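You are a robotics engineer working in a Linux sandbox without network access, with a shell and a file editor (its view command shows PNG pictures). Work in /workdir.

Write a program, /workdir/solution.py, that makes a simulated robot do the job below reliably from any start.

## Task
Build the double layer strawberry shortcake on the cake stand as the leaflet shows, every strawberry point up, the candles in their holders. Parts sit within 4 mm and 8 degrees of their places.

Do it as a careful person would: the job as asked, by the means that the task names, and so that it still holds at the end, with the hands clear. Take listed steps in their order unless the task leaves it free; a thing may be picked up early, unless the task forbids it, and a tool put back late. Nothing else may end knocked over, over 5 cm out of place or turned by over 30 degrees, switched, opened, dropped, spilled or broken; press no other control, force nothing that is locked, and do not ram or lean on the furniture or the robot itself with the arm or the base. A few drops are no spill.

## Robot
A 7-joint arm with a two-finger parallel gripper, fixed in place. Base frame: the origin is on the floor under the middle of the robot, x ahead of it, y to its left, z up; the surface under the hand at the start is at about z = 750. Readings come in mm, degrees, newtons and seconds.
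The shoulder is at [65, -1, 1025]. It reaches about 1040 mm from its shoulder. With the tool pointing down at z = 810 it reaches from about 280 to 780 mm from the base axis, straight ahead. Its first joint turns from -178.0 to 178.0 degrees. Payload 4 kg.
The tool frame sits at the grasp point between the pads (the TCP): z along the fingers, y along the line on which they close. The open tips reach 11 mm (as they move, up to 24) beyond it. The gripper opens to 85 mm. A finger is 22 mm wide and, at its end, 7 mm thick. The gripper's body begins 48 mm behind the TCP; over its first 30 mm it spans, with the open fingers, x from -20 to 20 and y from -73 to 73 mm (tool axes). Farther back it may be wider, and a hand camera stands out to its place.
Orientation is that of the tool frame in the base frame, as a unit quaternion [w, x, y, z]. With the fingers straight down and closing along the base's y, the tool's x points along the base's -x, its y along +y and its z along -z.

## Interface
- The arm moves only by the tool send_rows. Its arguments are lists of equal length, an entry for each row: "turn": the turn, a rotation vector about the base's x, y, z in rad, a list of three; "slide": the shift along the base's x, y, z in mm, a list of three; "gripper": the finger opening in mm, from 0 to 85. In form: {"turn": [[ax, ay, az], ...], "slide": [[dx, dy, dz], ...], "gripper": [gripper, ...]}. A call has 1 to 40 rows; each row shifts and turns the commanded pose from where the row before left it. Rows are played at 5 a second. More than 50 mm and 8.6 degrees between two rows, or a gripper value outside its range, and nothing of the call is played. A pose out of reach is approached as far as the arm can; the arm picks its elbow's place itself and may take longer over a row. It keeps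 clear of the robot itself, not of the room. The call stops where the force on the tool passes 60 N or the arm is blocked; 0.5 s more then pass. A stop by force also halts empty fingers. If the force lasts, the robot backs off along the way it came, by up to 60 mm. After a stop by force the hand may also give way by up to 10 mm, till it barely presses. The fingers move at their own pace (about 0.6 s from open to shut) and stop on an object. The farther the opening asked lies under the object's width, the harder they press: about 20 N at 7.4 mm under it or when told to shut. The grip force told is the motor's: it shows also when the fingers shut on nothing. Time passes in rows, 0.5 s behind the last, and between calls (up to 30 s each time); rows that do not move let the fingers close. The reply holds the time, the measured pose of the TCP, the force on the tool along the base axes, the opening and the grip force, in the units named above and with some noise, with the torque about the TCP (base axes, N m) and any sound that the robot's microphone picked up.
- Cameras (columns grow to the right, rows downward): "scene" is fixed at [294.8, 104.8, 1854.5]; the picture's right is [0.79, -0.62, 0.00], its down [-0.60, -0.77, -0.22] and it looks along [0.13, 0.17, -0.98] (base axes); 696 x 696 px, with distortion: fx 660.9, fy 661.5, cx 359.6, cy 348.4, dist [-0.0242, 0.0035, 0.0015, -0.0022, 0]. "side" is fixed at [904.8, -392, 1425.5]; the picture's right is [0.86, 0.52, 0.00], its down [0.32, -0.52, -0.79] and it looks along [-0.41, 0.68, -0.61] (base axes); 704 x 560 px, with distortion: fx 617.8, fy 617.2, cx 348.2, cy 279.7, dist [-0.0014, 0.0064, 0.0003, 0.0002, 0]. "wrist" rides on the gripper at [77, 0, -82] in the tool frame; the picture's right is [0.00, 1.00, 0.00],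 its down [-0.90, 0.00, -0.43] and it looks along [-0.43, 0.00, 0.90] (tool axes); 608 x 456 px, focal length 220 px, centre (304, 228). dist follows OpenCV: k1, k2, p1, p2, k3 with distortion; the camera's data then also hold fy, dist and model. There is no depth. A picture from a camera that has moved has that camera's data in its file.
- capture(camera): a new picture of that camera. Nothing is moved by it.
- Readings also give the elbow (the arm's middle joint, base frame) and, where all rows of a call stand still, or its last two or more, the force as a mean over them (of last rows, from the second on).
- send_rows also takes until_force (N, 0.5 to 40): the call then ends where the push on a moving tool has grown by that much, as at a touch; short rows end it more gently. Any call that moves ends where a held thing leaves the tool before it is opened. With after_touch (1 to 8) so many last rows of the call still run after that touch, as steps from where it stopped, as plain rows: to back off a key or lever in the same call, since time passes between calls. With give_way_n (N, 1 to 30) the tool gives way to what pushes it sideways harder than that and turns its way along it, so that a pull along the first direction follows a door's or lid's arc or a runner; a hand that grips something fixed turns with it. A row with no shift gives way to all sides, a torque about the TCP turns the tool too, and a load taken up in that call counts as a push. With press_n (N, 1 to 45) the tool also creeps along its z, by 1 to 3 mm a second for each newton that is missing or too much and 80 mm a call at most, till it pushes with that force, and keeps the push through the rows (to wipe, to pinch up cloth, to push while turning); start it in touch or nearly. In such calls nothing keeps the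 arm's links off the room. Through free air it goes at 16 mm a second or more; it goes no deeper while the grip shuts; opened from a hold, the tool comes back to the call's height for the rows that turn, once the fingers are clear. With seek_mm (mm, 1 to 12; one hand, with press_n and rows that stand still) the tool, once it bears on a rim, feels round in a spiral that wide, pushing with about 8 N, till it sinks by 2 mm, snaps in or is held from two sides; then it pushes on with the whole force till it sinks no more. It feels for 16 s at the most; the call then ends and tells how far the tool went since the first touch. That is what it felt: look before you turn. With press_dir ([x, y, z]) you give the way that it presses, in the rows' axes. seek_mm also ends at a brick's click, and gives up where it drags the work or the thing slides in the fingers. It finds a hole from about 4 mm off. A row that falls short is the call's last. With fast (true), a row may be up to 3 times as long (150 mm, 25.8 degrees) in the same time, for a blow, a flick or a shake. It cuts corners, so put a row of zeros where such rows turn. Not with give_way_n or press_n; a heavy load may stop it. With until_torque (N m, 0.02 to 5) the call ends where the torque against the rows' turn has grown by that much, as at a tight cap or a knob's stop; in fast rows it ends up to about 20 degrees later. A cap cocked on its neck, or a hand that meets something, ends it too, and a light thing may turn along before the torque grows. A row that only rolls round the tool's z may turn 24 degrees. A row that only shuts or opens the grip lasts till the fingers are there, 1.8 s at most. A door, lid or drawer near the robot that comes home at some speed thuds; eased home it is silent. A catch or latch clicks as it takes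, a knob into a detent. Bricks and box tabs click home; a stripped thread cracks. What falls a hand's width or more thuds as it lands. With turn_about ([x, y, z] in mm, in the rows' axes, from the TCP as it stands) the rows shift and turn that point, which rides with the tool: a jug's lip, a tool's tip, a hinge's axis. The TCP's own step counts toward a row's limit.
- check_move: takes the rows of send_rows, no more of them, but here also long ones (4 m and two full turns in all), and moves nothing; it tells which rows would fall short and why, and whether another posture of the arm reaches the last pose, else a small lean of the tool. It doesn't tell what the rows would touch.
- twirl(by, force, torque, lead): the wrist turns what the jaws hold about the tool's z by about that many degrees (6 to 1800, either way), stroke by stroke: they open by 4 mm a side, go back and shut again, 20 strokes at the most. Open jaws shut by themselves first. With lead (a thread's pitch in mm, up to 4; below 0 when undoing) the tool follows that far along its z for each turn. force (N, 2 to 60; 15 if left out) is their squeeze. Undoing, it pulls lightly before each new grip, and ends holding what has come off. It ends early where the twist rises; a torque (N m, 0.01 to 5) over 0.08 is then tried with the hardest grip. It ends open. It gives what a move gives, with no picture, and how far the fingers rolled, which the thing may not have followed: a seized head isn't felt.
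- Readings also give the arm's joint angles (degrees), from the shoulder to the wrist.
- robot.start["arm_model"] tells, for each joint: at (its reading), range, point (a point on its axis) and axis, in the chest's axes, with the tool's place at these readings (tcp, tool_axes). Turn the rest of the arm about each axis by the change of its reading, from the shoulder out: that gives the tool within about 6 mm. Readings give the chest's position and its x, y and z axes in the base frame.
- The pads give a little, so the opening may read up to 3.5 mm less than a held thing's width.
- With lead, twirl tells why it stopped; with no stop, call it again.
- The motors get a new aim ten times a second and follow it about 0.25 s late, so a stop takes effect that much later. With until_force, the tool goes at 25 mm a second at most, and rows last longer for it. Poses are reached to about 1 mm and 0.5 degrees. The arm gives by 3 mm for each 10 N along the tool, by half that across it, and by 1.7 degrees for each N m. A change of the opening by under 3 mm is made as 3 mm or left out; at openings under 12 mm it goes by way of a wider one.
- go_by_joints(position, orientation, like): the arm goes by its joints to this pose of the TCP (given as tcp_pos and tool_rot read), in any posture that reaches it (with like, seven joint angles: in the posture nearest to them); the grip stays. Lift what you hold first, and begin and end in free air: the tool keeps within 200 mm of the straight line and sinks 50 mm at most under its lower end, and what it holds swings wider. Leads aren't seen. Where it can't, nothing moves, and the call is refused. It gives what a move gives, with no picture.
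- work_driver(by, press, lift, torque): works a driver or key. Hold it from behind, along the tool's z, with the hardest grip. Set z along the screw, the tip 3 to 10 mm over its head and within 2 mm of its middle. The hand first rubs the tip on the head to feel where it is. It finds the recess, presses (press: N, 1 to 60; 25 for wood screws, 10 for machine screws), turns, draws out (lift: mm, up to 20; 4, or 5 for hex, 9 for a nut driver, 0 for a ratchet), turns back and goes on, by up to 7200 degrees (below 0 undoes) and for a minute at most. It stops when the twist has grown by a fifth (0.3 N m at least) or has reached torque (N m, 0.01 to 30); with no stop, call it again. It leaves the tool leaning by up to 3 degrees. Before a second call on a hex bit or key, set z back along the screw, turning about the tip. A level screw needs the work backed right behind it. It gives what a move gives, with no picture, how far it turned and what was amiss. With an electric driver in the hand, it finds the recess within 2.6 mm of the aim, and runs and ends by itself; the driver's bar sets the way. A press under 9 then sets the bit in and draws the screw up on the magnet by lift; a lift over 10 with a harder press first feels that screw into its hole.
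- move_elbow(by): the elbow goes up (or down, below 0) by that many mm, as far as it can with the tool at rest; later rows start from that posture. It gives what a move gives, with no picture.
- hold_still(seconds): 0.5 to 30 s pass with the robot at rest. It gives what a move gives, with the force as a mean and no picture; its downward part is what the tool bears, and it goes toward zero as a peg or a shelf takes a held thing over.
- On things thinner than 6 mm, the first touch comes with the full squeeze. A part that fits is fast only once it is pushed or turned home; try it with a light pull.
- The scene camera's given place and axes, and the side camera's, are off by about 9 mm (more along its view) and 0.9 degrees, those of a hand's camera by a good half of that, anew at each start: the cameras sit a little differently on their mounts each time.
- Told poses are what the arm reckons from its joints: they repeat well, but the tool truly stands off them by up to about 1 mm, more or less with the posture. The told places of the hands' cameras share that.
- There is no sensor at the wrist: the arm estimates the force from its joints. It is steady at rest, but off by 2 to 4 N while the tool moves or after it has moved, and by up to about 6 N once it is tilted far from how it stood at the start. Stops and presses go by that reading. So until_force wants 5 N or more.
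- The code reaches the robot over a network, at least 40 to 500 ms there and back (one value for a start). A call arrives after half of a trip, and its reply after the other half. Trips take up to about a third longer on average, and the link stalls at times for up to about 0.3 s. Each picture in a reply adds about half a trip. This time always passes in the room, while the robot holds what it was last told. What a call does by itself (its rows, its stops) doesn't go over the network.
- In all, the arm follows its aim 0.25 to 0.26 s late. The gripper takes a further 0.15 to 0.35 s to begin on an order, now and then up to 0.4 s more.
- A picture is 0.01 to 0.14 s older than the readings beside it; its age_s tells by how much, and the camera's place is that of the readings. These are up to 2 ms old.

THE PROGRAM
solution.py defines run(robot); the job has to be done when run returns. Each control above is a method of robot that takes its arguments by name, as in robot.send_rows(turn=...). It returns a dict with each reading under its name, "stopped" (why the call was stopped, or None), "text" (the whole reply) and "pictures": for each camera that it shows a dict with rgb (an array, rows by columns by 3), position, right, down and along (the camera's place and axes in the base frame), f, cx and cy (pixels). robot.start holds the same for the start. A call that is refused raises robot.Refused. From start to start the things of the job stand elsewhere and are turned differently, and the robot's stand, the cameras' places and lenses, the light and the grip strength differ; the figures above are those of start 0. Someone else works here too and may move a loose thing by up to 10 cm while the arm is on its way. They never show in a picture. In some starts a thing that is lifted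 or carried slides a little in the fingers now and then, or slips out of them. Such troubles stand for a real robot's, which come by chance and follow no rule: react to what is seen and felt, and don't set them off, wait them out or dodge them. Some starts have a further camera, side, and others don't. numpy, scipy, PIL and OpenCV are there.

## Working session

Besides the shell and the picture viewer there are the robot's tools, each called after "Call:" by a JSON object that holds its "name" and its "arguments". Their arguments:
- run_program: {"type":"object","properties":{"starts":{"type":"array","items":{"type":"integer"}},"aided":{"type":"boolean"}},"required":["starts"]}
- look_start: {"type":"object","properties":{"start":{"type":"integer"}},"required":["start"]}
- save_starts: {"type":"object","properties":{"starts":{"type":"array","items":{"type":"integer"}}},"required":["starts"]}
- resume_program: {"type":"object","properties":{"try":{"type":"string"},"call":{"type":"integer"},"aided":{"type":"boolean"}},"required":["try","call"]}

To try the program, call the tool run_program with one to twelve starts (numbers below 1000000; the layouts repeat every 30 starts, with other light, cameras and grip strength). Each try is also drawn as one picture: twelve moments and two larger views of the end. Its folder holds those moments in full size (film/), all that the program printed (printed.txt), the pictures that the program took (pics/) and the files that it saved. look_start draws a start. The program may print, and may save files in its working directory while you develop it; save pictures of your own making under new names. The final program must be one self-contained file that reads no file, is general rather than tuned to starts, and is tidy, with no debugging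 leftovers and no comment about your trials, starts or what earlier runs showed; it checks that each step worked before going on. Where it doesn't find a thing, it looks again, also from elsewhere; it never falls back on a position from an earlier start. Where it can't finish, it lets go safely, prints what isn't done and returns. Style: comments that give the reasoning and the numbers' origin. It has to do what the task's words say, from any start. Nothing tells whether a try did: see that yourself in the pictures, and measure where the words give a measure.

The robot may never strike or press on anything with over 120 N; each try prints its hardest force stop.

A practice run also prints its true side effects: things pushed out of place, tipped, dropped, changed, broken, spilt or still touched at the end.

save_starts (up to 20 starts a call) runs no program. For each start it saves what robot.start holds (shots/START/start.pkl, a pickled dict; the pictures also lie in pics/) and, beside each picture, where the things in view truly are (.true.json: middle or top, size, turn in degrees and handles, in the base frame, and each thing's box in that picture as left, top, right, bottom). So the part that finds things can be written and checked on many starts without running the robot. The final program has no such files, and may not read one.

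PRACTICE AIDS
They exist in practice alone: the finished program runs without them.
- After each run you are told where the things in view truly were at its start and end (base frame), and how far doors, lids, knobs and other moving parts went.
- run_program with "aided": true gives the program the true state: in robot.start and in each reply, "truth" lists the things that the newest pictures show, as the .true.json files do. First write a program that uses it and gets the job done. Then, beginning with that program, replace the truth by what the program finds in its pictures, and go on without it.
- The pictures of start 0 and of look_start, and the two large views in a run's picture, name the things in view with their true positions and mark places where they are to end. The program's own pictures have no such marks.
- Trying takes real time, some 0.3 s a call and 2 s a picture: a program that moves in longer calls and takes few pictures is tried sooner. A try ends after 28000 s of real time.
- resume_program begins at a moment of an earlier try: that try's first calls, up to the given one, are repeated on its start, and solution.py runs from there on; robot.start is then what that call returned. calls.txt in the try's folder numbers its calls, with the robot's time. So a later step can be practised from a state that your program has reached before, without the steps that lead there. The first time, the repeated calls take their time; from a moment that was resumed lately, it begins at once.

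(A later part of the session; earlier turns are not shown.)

Call:
{"name": "run_program", "arguments": {"starts": [30,40,43,100,152,154,155,157,158,162,164,167], "aided": true}}

```text
start 30: the program ran to its end; ended at 761 s after 407 calls; force stops 0; side effects: none; picture: runs/075_start30/film.png
truly, at the start (base frame, mm): cake stand middle [547.0, 365.0, 777.0], turned -45.0 degrees; bottom sponge layer middle [363.0, 584.0, 825.0], turned -35.0 degrees; top sponge layer middle [767.0, 181.0, 816.0], turned -35.0 degrees; hulled strawberry middle [298.0, 349.0, 777.0], turned -45.0 degrees; hulled strawberry middle [319.0, 421.0, 777.0], turned 2.0 degrees; hulled strawberry middle [244.0, 397.0, 777.0], turned 49.0 degrees; hulled strawberry middle [268.0, 471.0, 777.0], turned 96.0 degrees; hulled strawberry middle [197.0, 451.0, 777.0], turned 143.0 degrees; hulled strawberry middle [212.0, 518.0, 777.0], turned -170.0 degrees; hulled strawberry middle [148.0, 504.0, 777.0], turned -123.0 degrees; hulled strawberry middle [530.0, 114.0, 777.0], turned -76.0 degrees; hulled strawberry middle [600.0, 133.0, 777.0], turned -29.0 degrees; hulled strawberry middle [585.0, 67.0, 777.0], turned 18.0 degrees; hulled strawberry middle [650.0, 81.0, 777.0], turned 65.0 degrees; hulled strawberry middle [633.0, 14.0, 777.0], turned 112.0 degrees; hulled strawberry middle [705.0, 34.0, 777.0], turned 159.0 degrees
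truly, at the end (base frame, mm): cake stand middle [547.0, 365.0, 777.0], turned -45.0 degrees; bottom sponge layer middle [547.0, 365.0, 821.0], turned -45.0 degrees; top sponge layer middle [547.0, 364.0, 883.0], turned -45.0 degrees; hulled strawberry middle [547.0, 289.0, 840.0], turned -68.0 degrees; hulled strawberry middle [494.0, 311.0, 840.0], turned -19.0 degrees; hulled strawberry middle [471.0, 366.0, 840.0], turned 29.0 degrees; hulled strawberry middle [494.0, 419.0, 840.0], turned 76.0 degrees; hulled strawberry middle [547.0, 442.0, 840.0], turned 115.0 degrees; hulled strawberry middle [601.0, 418.0, 840.0], turned 157.0 degrees; hulled strawberry middle [623.0, 365.0, 840.0], turned -166.0 degrees; hulled strawberry middle [601.0, 312.0, 840.0], turned -60.0 degrees; hulled strawberry middle [497.0, 415.0, 911.0], turned 0.0 degrees; hulled strawberry middle [616.0, 383.0, 911.0], turned 43.0 degrees; hulled strawberry middle [529.0, 295.0, 911.0], turned 88.0 degrees; hulled strawberry middle [566.0, 434.0, 911.0], turned 149.0 degrees; hulled strawberry middle [478.0, 347.0, 911.0], turned -168.0 degrees
The cake is built.

start 40: the program ran to its end; ended at 610 s after 290 calls; force stops 0; side effects: cake lower broken; picture: runs/075_start40/film.png
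truly, at the start (base frame, mm): cake stand middle [556.0, 353.0, 777.0], turned -45.0 degrees; bottom sponge layer middle [372.0, 572.0, 825.0], turned -35.0 degrees; top sponge layer middle [775.0, 170.0, 816.0], turned -35.0 degrees; hulled strawberry middle [306.0, 337.0, 777.0], turned -45.0 degrees; hulled strawberry middle [327.0, 409.0, 777.0], turned 2.0 degrees; hulled strawberry middle [252.0, 385.0, 777.0], turned 49.0 degrees; hulled strawberry middle [276.0, 459.0, 777.0], turned 96.0 degrees; hulled strawberry middle [205.0, 439.0, 777.0], turned 143.0 degrees; hulled strawberry middle [221.0, 506.0, 777.0], turned -170.0 degrees; hulled strawberry middle [156.0, 492.0, 777.0], turned -123.0 degrees; hulled strawberry middle [539.0, 103.0, 777.0], turned -76.0 degrees; hulled strawberry middle [609.0, 122.0, 777.0], turned -29.0 degrees; hulled strawberry middle [594.0, 56.0, 777.0], turned 18.0 degrees; hulled strawberry middle [659.0, 70.0, 777.0], turned 65.0 degrees; hulled strawberry middle [643.0, 3.0, 777.0], turned 112.0 degrees; hulled strawberry middle [714.0, 23.0, 777.0], turned 159.0 degrees
truly, at the end (base frame, mm): cake stand middle [556.0, 353.0, 777.0], turned -45.0 degrees; bottom sponge layer middle [555.0, 352.0, 821.0], turned -44.0 degrees; top sponge layer middle [775.0, 170.0, 816.0], turned -35.0 degrees; hulled strawberry middle [306.0, 337.0, 777.0], turned -45.0 degrees; hulled strawberry middle [327.0, 409.0, 777.0], turned 2.0 degrees; hulled strawberry middle [425.0, 300.0, 777.0], turned -27.0 degrees; hulled strawberry middle [501.0, 406.0, 840.0], turned 76.0 degrees; hulled strawberry middle [554.0, 429.0, 840.0], turned -46.0 degrees; hulled strawberry middle [608.0, 406.0, 840.0], turned 157.0 degrees; hulled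 strawberry middle [631.0, 354.0, 840.0], turned -165.0 degrees; hulled strawberry middle [539.0, 103.0, 777.0], turned -76.0 degrees; hulled strawberry middle [609.0, 122.0, 777.0], turned -29.0 degrees; hulled strawberry middle [594.0, 56.0, 777.0], turned 18.0 degrees; hulled strawberry middle [659.0, 70.0, 777.0], turned 65.0 degrees; hulled strawberry middle [643.0, 3.0, 777.0], turned 112.0 degrees; hulled strawberry middle [714.0, 23.0, 777.0], turned 159.0 degrees
Stopped, as a sponge layer was not found lying level. Not done: the eight lower berries, the top layer, the six upper berries, the candles, the last check

start 43: the program ran to its end; ended at 913 s after 451 calls; force stops 0; side effects: none; picture: runs/075_start43/film.png
truly, at the start (base frame, mm): cake stand middle [547.0, 365.0, 777.0], turned -45.0 degrees; bottom sponge layer middle [363.0, 584.0, 825.0], turned -35.0 degrees; top sponge layer middle [767.0, 181.0, 816.0], turned -35.0 degrees; hulled strawberry middle [298.0, 349.0, 777.0], turned -45.0 degrees; hulled strawberry middle [319.0, 421.0, 777.0], turned 2.0 degrees; hulled strawberry middle [244.0, 397.0, 777.0], turned 49.0 degrees; hulled strawberry middle [268.0, 471.0, 777.0], turned 96.0 degrees; hulled strawberry middle [197.0, 451.0, 777.0], turned 143.0 degrees; hulled strawberry middle [212.0, 518.0, 777.0], turned -170.0 degrees; hulled strawberry middle [148.0, 504.0, 777.0], turned -123.0 degrees; hulled strawberry middle [530.0, 114.0, 777.0], turned -76.0 degrees; hulled strawberry middle [600.0, 133.0, 777.0], turned -29.0 degrees; hulled strawberry middle [585.0, 67.0, 777.0], turned 18.0 degrees; hulled strawberry middle [650.0, 81.0, 777.0], turned 65.0 degrees; hulled strawberry middle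 [633.0, 14.0, 777.0], turned 112.0 degrees; hulled strawberry middle [705.0, 34.0, 777.0], turned 159.0 degrees
truly, at the end (base frame, mm): cake stand middle [483.0, 376.0, 777.0], turned -46.0 degrees; bottom sponge layer middle [483.0, 376.0, 821.0], turned -45.0 degrees; top sponge layer middle [485.0, 376.0, 883.0], turned -45.0 degrees; hulled strawberry middle [483.0, 301.0, 840.0], turned -62.0 degrees; hulled strawberry middle [430.0, 323.0, 840.0], turned -13.0 degrees; hulled strawberry middle [408.0, 377.0, 840.0], turned 34.0 degrees; hulled strawberry middle [430.0, 430.0, 840.0], turned 81.0 degrees; hulled strawberry middle [484.0, 452.0, 840.0], turned 120.0 degrees; hulled strawberry middle [536.0, 429.0, 840.0], turned 161.0 degrees; hulled strawberry middle [559.0, 377.0, 840.0], turned -164.0 degrees; hulled strawberry middle [536.0, 323.0, 840.0], turned -57.0 degrees; hulled strawberry middle [434.0, 428.0, 911.0], turned 0.0 degrees; hulled strawberry middle [554.0, 394.0, 911.0], turned 54.0 degrees; hulled strawberry middle [468.0, 308.0, 911.0], turned 90.0 degrees; hulled strawberry middle [502.0, 445.0, 911.0], turned 150.0 degrees; hulled strawberry middle [417.0, 360.0, 911.0], turned -164.0 degrees
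The cake is built.

start 100: the program ran to its end; ended at 801 s after 419 calls; force stops 0; side effects: none; picture: runs/075_start100/film.png
truly, at the start (base frame, mm): cake stand middle [556.0, 353.0, 777.0], turned -45.0 degrees; bottom sponge layer middle [372.0, 572.0, 825.0], turned -35.0 degrees; top sponge layer middle [775.0, 170.0, 816.0], turned -35.0 degrees; hulled strawberry middle [306.0, 337.0, 777.0], turned -45.0 degrees; hulled strawberry middle [327.0, 409.0, 777.0], turned 2.0 degrees; hulled strawberry middle [252.0, 385.0, 777.0], turned 49.0 degrees; hulled strawberry middle [276.0, 459.0, 777.0], turned 96.0 degrees; hulled strawberry middle [205.0, 439.0, 777.0], turned 143.0 degrees; hulled strawberry middle [221.0, 506.0, 777.0], turned -170.0 degrees; hulled strawberry middle [156.0, 492.0, 777.0], turned -123.0 degrees; hulled strawberry middle [539.0, 103.0, 777.0], turned -76.0 degrees; hulled strawberry middle [609.0, 122.0, 777.0], turned -29.0 degrees; hulled strawberry middle [594.0, 56.0, 777.0], turned 18.0 degrees; hulled strawberry middle [659.0, 70.0, 777.0], turned 65.0 degrees; hulled strawberry middle [643.0, 3.0, 777.0], turned 112.0 degrees; hulled strawberry middle [714.0, 23.0, 777.0], turned 159.0 degrees
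truly, at the end (base frame, mm): cake stand middle [556.0, 353.0, 777.0], turned -45.0 degrees; bottom sponge layer middle [556.0, 353.0, 821.0], turned -45.0 degrees; top sponge layer middle [556.0, 353.0, 883.0], turned -45.0 degrees; hulled strawberry middle [557.0, 278.0, 840.0], turned -66.0 degrees; hulled strawberry middle [503.0, 300.0, 840.0], turned -18.0 degrees; hulled strawberry middle [480.0, 354.0, 840.0], turned 28.0 degrees; hulled strawberry middle [502.0, 407.0, 840.0], turned 77.0 degrees; hulled strawberry middle [556.0, 430.0, 840.0], turned 115.0 degrees; hulled strawberry middle [610.0, 407.0, 840.0], turned 157.0 degrees; hulled strawberry middle [632.0, 355.0, 840.0], turned -165.0 degrees; hulled strawberry middle [610.0, 300.0, 840.0], turned -60.0 degrees; hulled strawberry middle [505.0, 404.0, 911.0], turned 17.0 degrees; hulled strawberry middle [625.0, 373.0, 911.0], turned 43.0 degrees; hulled strawberry middle [538.0, 283.0, 911.0], turned 90.0 degrees; hulled strawberry middle [574.0, 422.0, 911.0], turned 150.0 degrees; hulled strawberry middle [486.0, 335.0, 911.0], turned -168.0 degrees
The cake is built.

start 152: the program ran to its end; ended at 831 s after 454 calls; force stops 0; side effects: none; picture: runs/075_start152/film.png
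truly, at the start (base frame, mm): cake stand middle [532.0, 380.0, 777.0], turned -44.0 degrees; bottom sponge layer middle [346.0, 597.0, 825.0], turned -34.0 degrees; top sponge layer middle [753.0, 198.0, 816.0], turned -34.0 degrees; hulled strawberry middle [282.0, 361.0, 777.0], turned -44.0 degrees; hulled strawberry middle [303.0, 433.0, 777.0], turned 3.0 degrees; hulled strawberry middle [228.0, 408.0, 777.0], turned 50.0 degrees; hulled strawberry middle [251.0, 483.0, 777.0], turned 97.0 degrees; hulled strawberry middle [180.0, 462.0, 777.0], turned 144.0 degrees; hulled strawberry middle [196.0, 529.0, 777.0], turned -169.0 degrees; hulled strawberry middle [131.0, 515.0, 777.0], turned -122.0 degrees; hulled strawberry middle [517.0, 129.0, 777.0], turned -75.0 degrees; hulled strawberry middle [587.0, 148.0, 777.0], turned -28.0 degrees; hulled strawberry middle [572.0, 82.0, 777.0], turned 19.0 degrees; hulled strawberry middle [637.0, 97.0, 777.0], turned 66.0 degrees; hulled strawberry middle [621.0, 30.0, 777.0], turned 113.0 degrees; hulled strawberry middle [693.0, 51.0, 777.0], turned 160.0 degrees
truly, at the end (base frame, mm): cake stand middle [532.0, 380.0, 777.0], turned -44.0 degrees; bottom sponge layer middle [532.0, 379.0, 821.0], turned -45.0 degrees; top sponge layer middle [532.0, 379.0, 883.0], turned -44.0 degrees; hulled strawberry middle [532.0, 303.0, 840.0], turned -67.0 degrees; hulled strawberry middle [479.0, 326.0, 840.0], turned -18.0 degrees; hulled strawberry middle [456.0, 379.0, 840.0], turned 29.0 degrees; hulled strawberry middle [477.0, 432.0, 840.0], turned 77.0 degrees; hulled strawberry middle [532.0, 456.0, 840.0], turned 115.0 degrees; hulled strawberry middle [586.0, 433.0, 840.0], turned 157.0 degrees;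 hulled strawberry middle [608.0, 381.0, 840.0], turned -165.0 degrees; hulled strawberry middle [586.0, 326.0, 840.0], turned -60.0 degrees; hulled strawberry middle [480.0, 430.0, 911.0], turned 0.0 degrees; hulled strawberry middle [601.0, 399.0, 911.0], turned 44.0 degrees; hulled strawberry middle [514.0, 310.0, 911.0], turned 89.0 degrees; hulled strawberry middle [550.0, 449.0, 911.0], turned 151.0 degrees; hulled strawberry middle [462.0, 361.0, 911.0], turned -171.0 degrees
The cake is built.

start 154: the program ran to its end; ended at 753 s after 412 calls; force stops 0; side effects: none; picture: runs/075_start154/film.png
truly, at the start (base frame, mm): cake stand middle [547.0, 365.0, 777.0], turned -45.0 degrees; bottom sponge layer middle [363.0, 584.0, 825.0], turned -35.0 degrees; top sponge layer middle [767.0, 181.0, 816.0], turned -35.0 degrees; hulled strawberry middle [298.0, 349.0, 777.0], turned -45.0 degrees; hulled strawberry middle [319.0, 421.0, 777.0], turned 2.0 degrees; hulled strawberry middle [244.0, 397.0, 777.0], turned 49.0 degrees; hulled strawberry middle [268.0, 471.0, 777.0], turned 96.0 degrees; hulled strawberry middle [197.0, 451.0, 777.0], turned 143.0 degrees; hulled strawberry middle [212.0, 518.0, 777.0], turned -170.0 degrees; hulled strawberry middle [148.0, 504.0, 777.0], turned -123.0 degrees; hulled strawberry middle [530.0, 114.0, 777.0], turned -76.0 degrees; hulled strawberry middle [600.0, 133.0, 777.0], turned -29.0 degrees; hulled strawberry middle [585.0, 67.0, 777.0], turned 18.0 degrees; hulled strawberry middle [650.0, 81.0, 777.0], turned 65.0 degrees; hulled strawberry middle [633.0, 14.0, 777.0], turned 112.0 degrees; hulled strawberry middle [705.0, 34.0, 777.0], turned 159.0 degrees
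truly, at the end (base frame, mm): cake stand middle [547.0, 365.0, 777.0], turned -45.0 degrees; bottom sponge layer middle [547.0, 365.0, 821.0], turned -45.0 degrees; top sponge layer middle [547.0, 364.0, 883.0], turned -45.0 degrees; hulled strawberry middle [547.0, 289.0, 840.0], turned -67.0 degrees; hulled strawberry middle [493.0, 311.0, 840.0], turned -19.0 degrees; hulled strawberry middle [471.0, 365.0, 840.0], turned 28.0 degrees; hulled strawberry middle [493.0, 419.0, 840.0], turned 77.0 degrees; hulled strawberry middle [547.0, 441.0, 840.0], turned 115.0 degrees; hulled strawberry middle [600.0, 419.0, 840.0], turned 157.0 degrees; hulled strawberry middle [622.0, 364.0, 840.0], turned -165.0 degrees; hulled strawberry middle [600.0, 311.0, 840.0], turned -60.0 degrees; hulled strawberry middle [496.0, 415.0, 911.0], turned 0.0 degrees; hulled strawberry middle [616.0, 383.0, 911.0], turned 43.0 degrees; hulled strawberry middle [529.0, 295.0, 911.0], turned 90.0 degrees; hulled strawberry middle [565.0, 434.0, 911.0], turned 148.0 degrees; hulled strawberry middle [478.0, 347.0, 911.0], turned -169.0 degrees
The cake is built.

start 155: the program ran to its end; ended at 909 s after 449 calls; force stops 0; side effects: none; picture: runs/075_start155/film.png
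truly, at the start (base frame, mm): cake stand middle [539.0, 379.0, 777.0], turned -45.0 degrees; bottom sponge layer middle [355.0, 598.0, 825.0], turned -35.0 degrees; top sponge layer middle [758.0, 195.0, 816.0], turned -35.0 degrees; hulled strawberry middle [289.0, 363.0, 777.0], turned -45.0 degrees; hulled strawberry middle [311.0, 435.0, 777.0], turned 2.0 degrees; hulled strawberry middle [236.0, 411.0, 777.0], turned 49.0 degrees; hulled strawberry middle [259.0, 485.0, 777.0], turned 96.0 degrees; hulled strawberry middle [188.0, 465.0, 777.0], turned 143.0 degrees; hulled strawberry middle [204.0, 532.0, 777.0], turned -170.0 degrees; hulled strawberry middle [139.0, 518.0, 777.0], turned -123.0 degrees; hulled strawberry middle [521.0, 128.0, 777.0], turned -76.0 degrees; hulled strawberry middle [591.0, 147.0, 777.0], turned -29.0 degrees; hulled strawberry middle [576.0, 81.0, 777.0], turned 18.0 degrees; hulled strawberry middle [641.0, 95.0, 777.0], turned 65.0 degrees; hulled strawberry middle [625.0, 28.0, 777.0], turned 112.0 degrees; hulled strawberry middle [696.0, 48.0, 777.0], turned 159.0 degrees
truly, at the end (base frame, mm): cake stand middle [539.0, 379.0, 777.0], turned -45.0 degrees; bottom sponge layer middle [539.0, 379.0, 821.0], turned -45.0 degrees; top sponge layer middle [539.0, 379.0, 883.0], turned -45.0 degrees; hulled strawberry middle [539.0, 302.0, 840.0], turned -68.0 degrees; hulled strawberry middle [485.0, 325.0, 840.0], turned -19.0 degrees; hulled strawberry middle [464.0, 379.0, 840.0], turned 28.0 degrees; hulled strawberry middle [485.0, 433.0, 840.0], turned 76.0 degrees; hulled strawberry middle [540.0, 455.0, 840.0], turned 115.0 degrees; hulled strawberry middle [594.0, 432.0, 840.0], turned 157.0 degrees;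 hulled strawberry middle [615.0, 378.0, 840.0], turned -165.0 degrees; hulled strawberry middle [593.0, 325.0, 840.0], turned -60.0 degrees; hulled strawberry middle [488.0, 430.0, 911.0], turned -2.0 degrees; hulled strawberry middle [609.0, 398.0, 911.0], turned 43.0 degrees; hulled strawberry middle [521.0, 309.0, 911.0], turned 89.0 degrees; hulled strawberry middle [558.0, 448.0, 911.0], turned 150.0 degrees; hulled strawberry middle [470.0, 361.0, 911.0], turned -174.0 degrees
The cake is built.

start 157: the program ran to its end; ended at 789 s after 437 calls; force stops 0; side effects: none; picture: runs/075_start157/film.png
truly, at the start (base frame, mm): cake stand middle [570.0, 347.0, 777.0], turned -45.0 degrees; bottom sponge layer middle [387.0, 567.0, 825.0], turned -35.0 degrees; top sponge layer middle [788.0, 163.0, 816.0], turned -35.0 degrees; hulled strawberry middle [320.0, 332.0, 777.0], turned -45.0 degrees; hulled strawberry middle [342.0, 404.0, 777.0], turned 2.0 degrees; hulled strawberry middle [267.0, 380.0, 777.0], turned 49.0 degrees; hulled strawberry middle [290.0, 455.0, 777.0], turned 96.0 degrees; hulled strawberry middle [219.0, 435.0, 777.0], turned 143.0 degrees; hulled strawberry middle [236.0, 502.0, 777.0], turned -170.0 degrees; hulled strawberry middle [171.0, 488.0, 777.0], turned -123.0 degrees; hulled strawberry middle [552.0, 97.0, 777.0], turned -76.0 degrees; hulled strawberry middle [622.0, 115.0, 777.0], turned -29.0 degrees; hulled strawberry middle [606.0, 49.0, 777.0], turned 18.0 degrees; hulled strawberry middle [671.0, 63.0, 777.0], turned 65.0 degrees; hulled strawberry middle [655.0, -4.0, 777.0], turned 112.0 degrees; hulled strawberry middle [726.0, 16.0, 777.0], turned 159.0 degrees
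truly, at the end (base frame, mm): cake stand middle [570.0, 347.0, 777.0], turned -45.0 degrees; bottom sponge layer middle [570.0, 347.0, 821.0], turned -45.0 degrees; top sponge layer middle [570.0, 347.0, 883.0], turned -45.0 degrees; hulled strawberry middle [570.0, 271.0, 840.0], turned -66.0 degrees; hulled strawberry middle [516.0, 293.0, 840.0], turned -18.0 degrees; hulled strawberry middle [494.0, 347.0, 840.0], turned 29.0 degrees; hulled strawberry middle [516.0, 401.0, 840.0], turned 76.0 degrees; hulled strawberry middle [569.0, 422.0, 840.0], turned 116.0 degrees; hulled strawberry middle [623.0, 400.0, 840.0], turned 157.0 degrees; hulled strawberry middle [645.0, 347.0, 840.0], turned -165.0 degrees; hulled strawberry middle [623.0, 293.0, 840.0], turned -60.0 degrees; hulled strawberry middle [519.0, 398.0, 911.0], turned -1.0 degrees; hulled strawberry middle [639.0, 366.0, 911.0], turned 43.0 degrees; hulled strawberry middle [551.0, 278.0, 911.0], turned 88.0 degrees; hulled strawberry middle [588.0, 416.0, 911.0], turned 149.0 degrees; hulled strawberry middle [500.0, 330.0, 911.0], turned -170.0 degrees
The cake is built.

start 158: the program ran to its end; ended at 793 s after 435 calls; force stops 0; side effects: none; picture: runs/075_start158/film.png
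truly, at the start (base frame, mm): cake stand middle [535.0, 376.0, 777.0], turned -45.0 degrees; bottom sponge layer middle [351.0, 595.0, 825.0], turned -35.0 degrees; top sponge layer middle [755.0, 192.0, 816.0], turned -35.0 degrees; hulled strawberry middle [286.0, 359.0, 777.0], turned -45.0 degrees; hulled strawberry middle [307.0, 431.0, 777.0], turned 2.0 degrees; hulled strawberry middle [232.0, 407.0, 777.0], turned 49.0 degrees; hulled strawberry middle [255.0, 482.0, 777.0], turned 96.0 degrees; hulled strawberry middle [184.0, 461.0, 777.0], turned 143.0 degrees; hulled strawberry middle [200.0, 528.0, 777.0], turned -170.0 degrees; hulled strawberry middle [135.0, 514.0, 777.0], turned -123.0 degrees; hulled strawberry middle [518.0, 125.0, 777.0], turned -76.0 degrees; hulled strawberry middle [588.0, 144.0, 777.0], turned -29.0 degrees; hulled strawberry middle [573.0, 78.0, 777.0], turned 18.0 degrees; hulled strawberry middle [638.0, 92.0, 777.0], turned 65.0 degrees; hulled strawberry middle [622.0, 25.0, 777.0], turned 112.0 degrees; hulled strawberry middle [693.0, 46.0, 777.0], turned 159.0 degrees
truly, at the end (base frame, mm): cake stand middle [535.0, 376.0, 777.0], turned -45.0 degrees; bottom sponge layer middle [535.0, 376.0, 821.0], turned -45.0 degrees; top sponge layer middle [535.0, 376.0, 883.0], turned -45.0 degrees; hulled strawberry middle [535.0, 301.0, 840.0], turned -67.0 degrees; hulled strawberry middle [481.0, 322.0, 840.0], turned -19.0 degrees; hulled strawberry middle [460.0, 377.0, 840.0], turned 28.0 degrees; hulled strawberry middle [482.0, 430.0, 840.0], turned 75.0 degrees; hulled strawberry middle [536.0, 452.0, 840.0], turned 116.0 degrees; hulled strawberry middle [590.0, 430.0, 840.0], turned 157.0 degrees;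 hulled strawberry middle [611.0, 376.0, 840.0], turned -166.0 degrees; hulled strawberry middle [589.0, 322.0, 840.0], turned -61.0 degrees; hulled strawberry middle [485.0, 427.0, 911.0], turned -1.0 degrees; hulled strawberry middle [605.0, 394.0, 911.0], turned 43.0 degrees; hulled strawberry middle [517.0, 307.0, 911.0], turned 89.0 degrees; hulled strawberry middle [554.0, 445.0, 911.0], turned 149.0 degrees; hulled strawberry middle [465.0, 357.0, 911.0], turned -169.0 degrees
The cake is built.

start 162: the program ran to its end; ended at 772 s after 406 calls; force stops 0; side effects: none; picture: runs/075_start162/film.png
truly, at the start (base frame, mm): cake stand middle [547.0, 365.0, 777.0], turned -45.0 degrees; bottom sponge layer middle [363.0, 584.0, 825.0], turned -35.0 degrees; top sponge layer middle [767.0, 181.0, 816.0], turned -35.0 degrees; hulled strawberry middle [298.0, 349.0, 777.0], turned -45.0 degrees; hulled strawberry middle [319.0, 421.0, 777.0], turned 2.0 degrees; hulled strawberry middle [244.0, 397.0, 777.0], turned 49.0 degrees; hulled strawberry middle [268.0, 471.0, 777.0], turned 96.0 degrees; hulled strawberry middle [196.0, 451.0, 777.0], turned 143.0 degrees; hulled strawberry middle [212.0, 518.0, 777.0], turned -170.0 degrees; hulled strawberry middle [148.0, 504.0, 777.0], turned -123.0 degrees; hulled strawberry middle [530.0, 114.0, 777.0], turned -76.0 degrees; hulled strawberry middle [600.0, 133.0, 777.0], turned -29.0 degrees; hulled strawberry middle [585.0, 67.0, 777.0], turned 18.0 degrees; hulled strawberry middle [650.0, 81.0, 777.0], turned 65.0 degrees; hulled strawberry middle [633.0, 14.0, 777.0], turned 112.0 degrees; hulled strawberry middle [705.0, 34.0, 777.0], turned 159.0 degrees
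truly, at the end (base frame, mm): cake stand middle [498.0, 348.0, 777.0], turned -44.0 degrees; bottom sponge layer middle [497.0, 348.0, 821.0], turned -45.0 degrees; top sponge layer middle [498.0, 348.0, 883.0], turned -45.0 degrees; hulled strawberry middle [498.0, 272.0, 840.0], turned -66.0 degrees; hulled strawberry middle [444.0, 295.0, 840.0], turned -17.0 degrees; hulled strawberry middle [421.0, 350.0, 840.0], turned 30.0 degrees; hulled strawberry middle [444.0, 402.0, 840.0], turned 78.0 degrees; hulled strawberry middle [498.0, 424.0, 840.0], turned 116.0 degrees; hulled strawberry middle [552.0, 401.0, 840.0], turned 158.0 degrees; hulled strawberry middle [573.0, 348.0, 840.0], turned -165.0 degrees; hulled strawberry middle [552.0, 295.0, 840.0], turned -60.0 degrees; hulled strawberry middle [446.0, 399.0, 911.0], turned 0.0 degrees; hulled strawberry middle [567.0, 368.0, 911.0], turned 45.0 degrees; hulled strawberry middle [479.0, 278.0, 911.0], turned 90.0 degrees; hulled strawberry middle [516.0, 417.0, 911.0], turned 150.0 degrees; hulled strawberry middle [428.0, 329.0, 911.0], turned -166.0 degrees
The cake is built.

start 164: the program ran to its end; ended at 806 s after 449 calls; force stops 0; side effects: none; picture: runs/075_start164/film.png
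truly, at the start (base frame, mm): cake stand middle [545.0, 370.0, 777.0], turned -45.0 degrees; bottom sponge layer middle [361.0, 588.0, 825.0], turned -35.0 degrees; top sponge layer middle [765.0, 187.0, 816.0], turned -35.0 degrees; hulled strawberry middle [296.0, 353.0, 777.0], turned -45.0 degrees; hulled strawberry middle [317.0, 425.0, 777.0], turned 2.0 degrees; hulled strawberry middle [242.0, 401.0, 777.0], turned 49.0 degrees; hulled strawberry middle [265.0, 475.0, 777.0], turned 96.0 degrees; hulled strawberry middle [194.0, 455.0, 777.0], turned 143.0 degrees; hulled strawberry middle [210.0, 522.0, 777.0], turned -170.0 degrees; hulled strawberry middle [145.0, 507.0, 777.0], turned -123.0 degrees; hulled strawberry middle [529.0, 119.0, 777.0], turned -76.0 degrees; hulled strawberry middle [599.0, 138.0, 777.0], turned -29.0 degrees; hulled strawberry middle [584.0, 72.0, 777.0], turned 18.0 degrees; hulled strawberry middle [649.0, 87.0, 777.0], turned 65.0 degrees; hulled strawberry middle [633.0, 19.0, 777.0], turned 112.0 degrees; hulled strawberry middle [704.0, 40.0, 777.0], turned 159.0 degrees
truly, at the end (base frame, mm): cake stand middle [546.0, 370.0, 777.0], turned -45.0 degrees; bottom sponge layer middle [545.0, 369.0, 821.0], turned -45.0 degrees; top sponge layer middle [545.0, 369.0, 883.0], turned -45.0 degrees; hulled strawberry middle [546.0, 293.0, 840.0], turned -67.0 degrees; hulled strawberry middle [492.0, 316.0, 840.0], turned -18.0 degrees; hulled strawberry middle [469.0, 369.0, 840.0], turned 28.0 degrees; hulled strawberry middle [492.0, 422.0, 840.0], turned 76.0 degrees; hulled strawberry middle [546.0, 446.0, 840.0], turned 115.0 degrees; hulled strawberry middle [600.0, 423.0, 840.0], turned 158.0 degrees;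 hulled strawberry middle [622.0, 370.0, 840.0], turned -165.0 degrees; hulled strawberry middle [599.0, 316.0, 840.0], turned -60.0 degrees; hulled strawberry middle [495.0, 421.0, 911.0], turned 0.0 degrees; hulled strawberry middle [615.0, 388.0, 911.0], turned 44.0 degrees; hulled strawberry middle [527.0, 300.0, 911.0], turned 88.0 degrees; hulled strawberry middle [564.0, 439.0, 911.0], turned 150.0 degrees; hulled strawberry middle [476.0, 350.0, 911.0], turned -168.0 degrees
The cake is built.

start 167: the program ran to its end; ended at 986 s after 464 calls; force stops 0; side effects: none; picture: runs/075_start167/film.png
truly, at the start (base frame, mm): cake stand middle [547.0, 365.0, 777.0], turned -45.0 degrees; bottom sponge layer middle [363.0, 584.0, 825.0], turned -35.0 degrees; top sponge layer middle [767.0, 181.0, 816.0], turned -35.0 degrees; hulled strawberry middle [298.0, 349.0, 777.0], turned -45.0 degrees; hulled strawberry middle [319.0, 421.0, 777.0], turned 2.0 degrees; hulled strawberry middle [244.0, 397.0, 777.0], turned 49.0 degrees; hulled strawberry middle [268.0, 471.0, 777.0], turned 96.0 degrees; hulled strawberry middle [197.0, 451.0, 777.0], turned 143.0 degrees; hulled strawberry middle [212.0, 518.0, 777.0], turned -170.0 degrees; hulled strawberry middle [148.0, 504.0, 777.0], turned -123.0 degrees; hulled strawberry middle [530.0, 114.0, 777.0], turned -76.0 degrees; hulled strawberry middle [600.0, 133.0, 777.0], turned -29.0 degrees; hulled strawberry middle [585.0, 67.0, 777.0], turned 18.0 degrees; hulled strawberry middle [650.0, 81.0, 777.0], turned 65.0 degrees; hulled strawberry middle [633.0, 14.0, 777.0], turned 112.0 degrees; hulled strawberry middle [705.0, 34.0, 777.0], turned 159.0 degrees
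truly, at the end (base frame, mm): cake stand middle [547.0, 365.0, 777.0], turned -45.0 degrees; bottom sponge layer middle [547.0, 364.0, 821.0], turned -45.0 degrees; top sponge layer middle [546.0, 364.0, 883.0], turned -45.0 degrees; hulled strawberry middle [548.0, 289.0, 840.0], turned -67.0 degrees; hulled strawberry middle [493.0, 310.0, 840.0], turned -18.0 degrees; hulled strawberry middle [472.0, 365.0, 840.0], turned 28.0 degrees; hulled strawberry middle [493.0, 418.0, 840.0], turned 76.0 degrees; hulled strawberry middle [548.0, 441.0, 840.0], turned 115.0 degrees; hulled strawberry middle [601.0, 419.0, 840.0], turned 157.0 degrees; hulled strawberry middle [623.0, 366.0, 840.0], turned -166.0 degrees; hulled strawberry middle [601.0, 311.0, 840.0], turned -60.0 degrees; hulled strawberry middle [496.0, 415.0, 911.0], turned -1.0 degrees; hulled strawberry middle [615.0, 382.0, 911.0], turned 42.0 degrees; hulled strawberry middle [529.0, 295.0, 911.0], turned 91.0 degrees; hulled strawberry middle [565.0, 433.0, 911.0], turned 151.0 degrees; hulled strawberry middle [478.0, 346.0, 911.0], turned -171.0 degrees
The cake is built.
```

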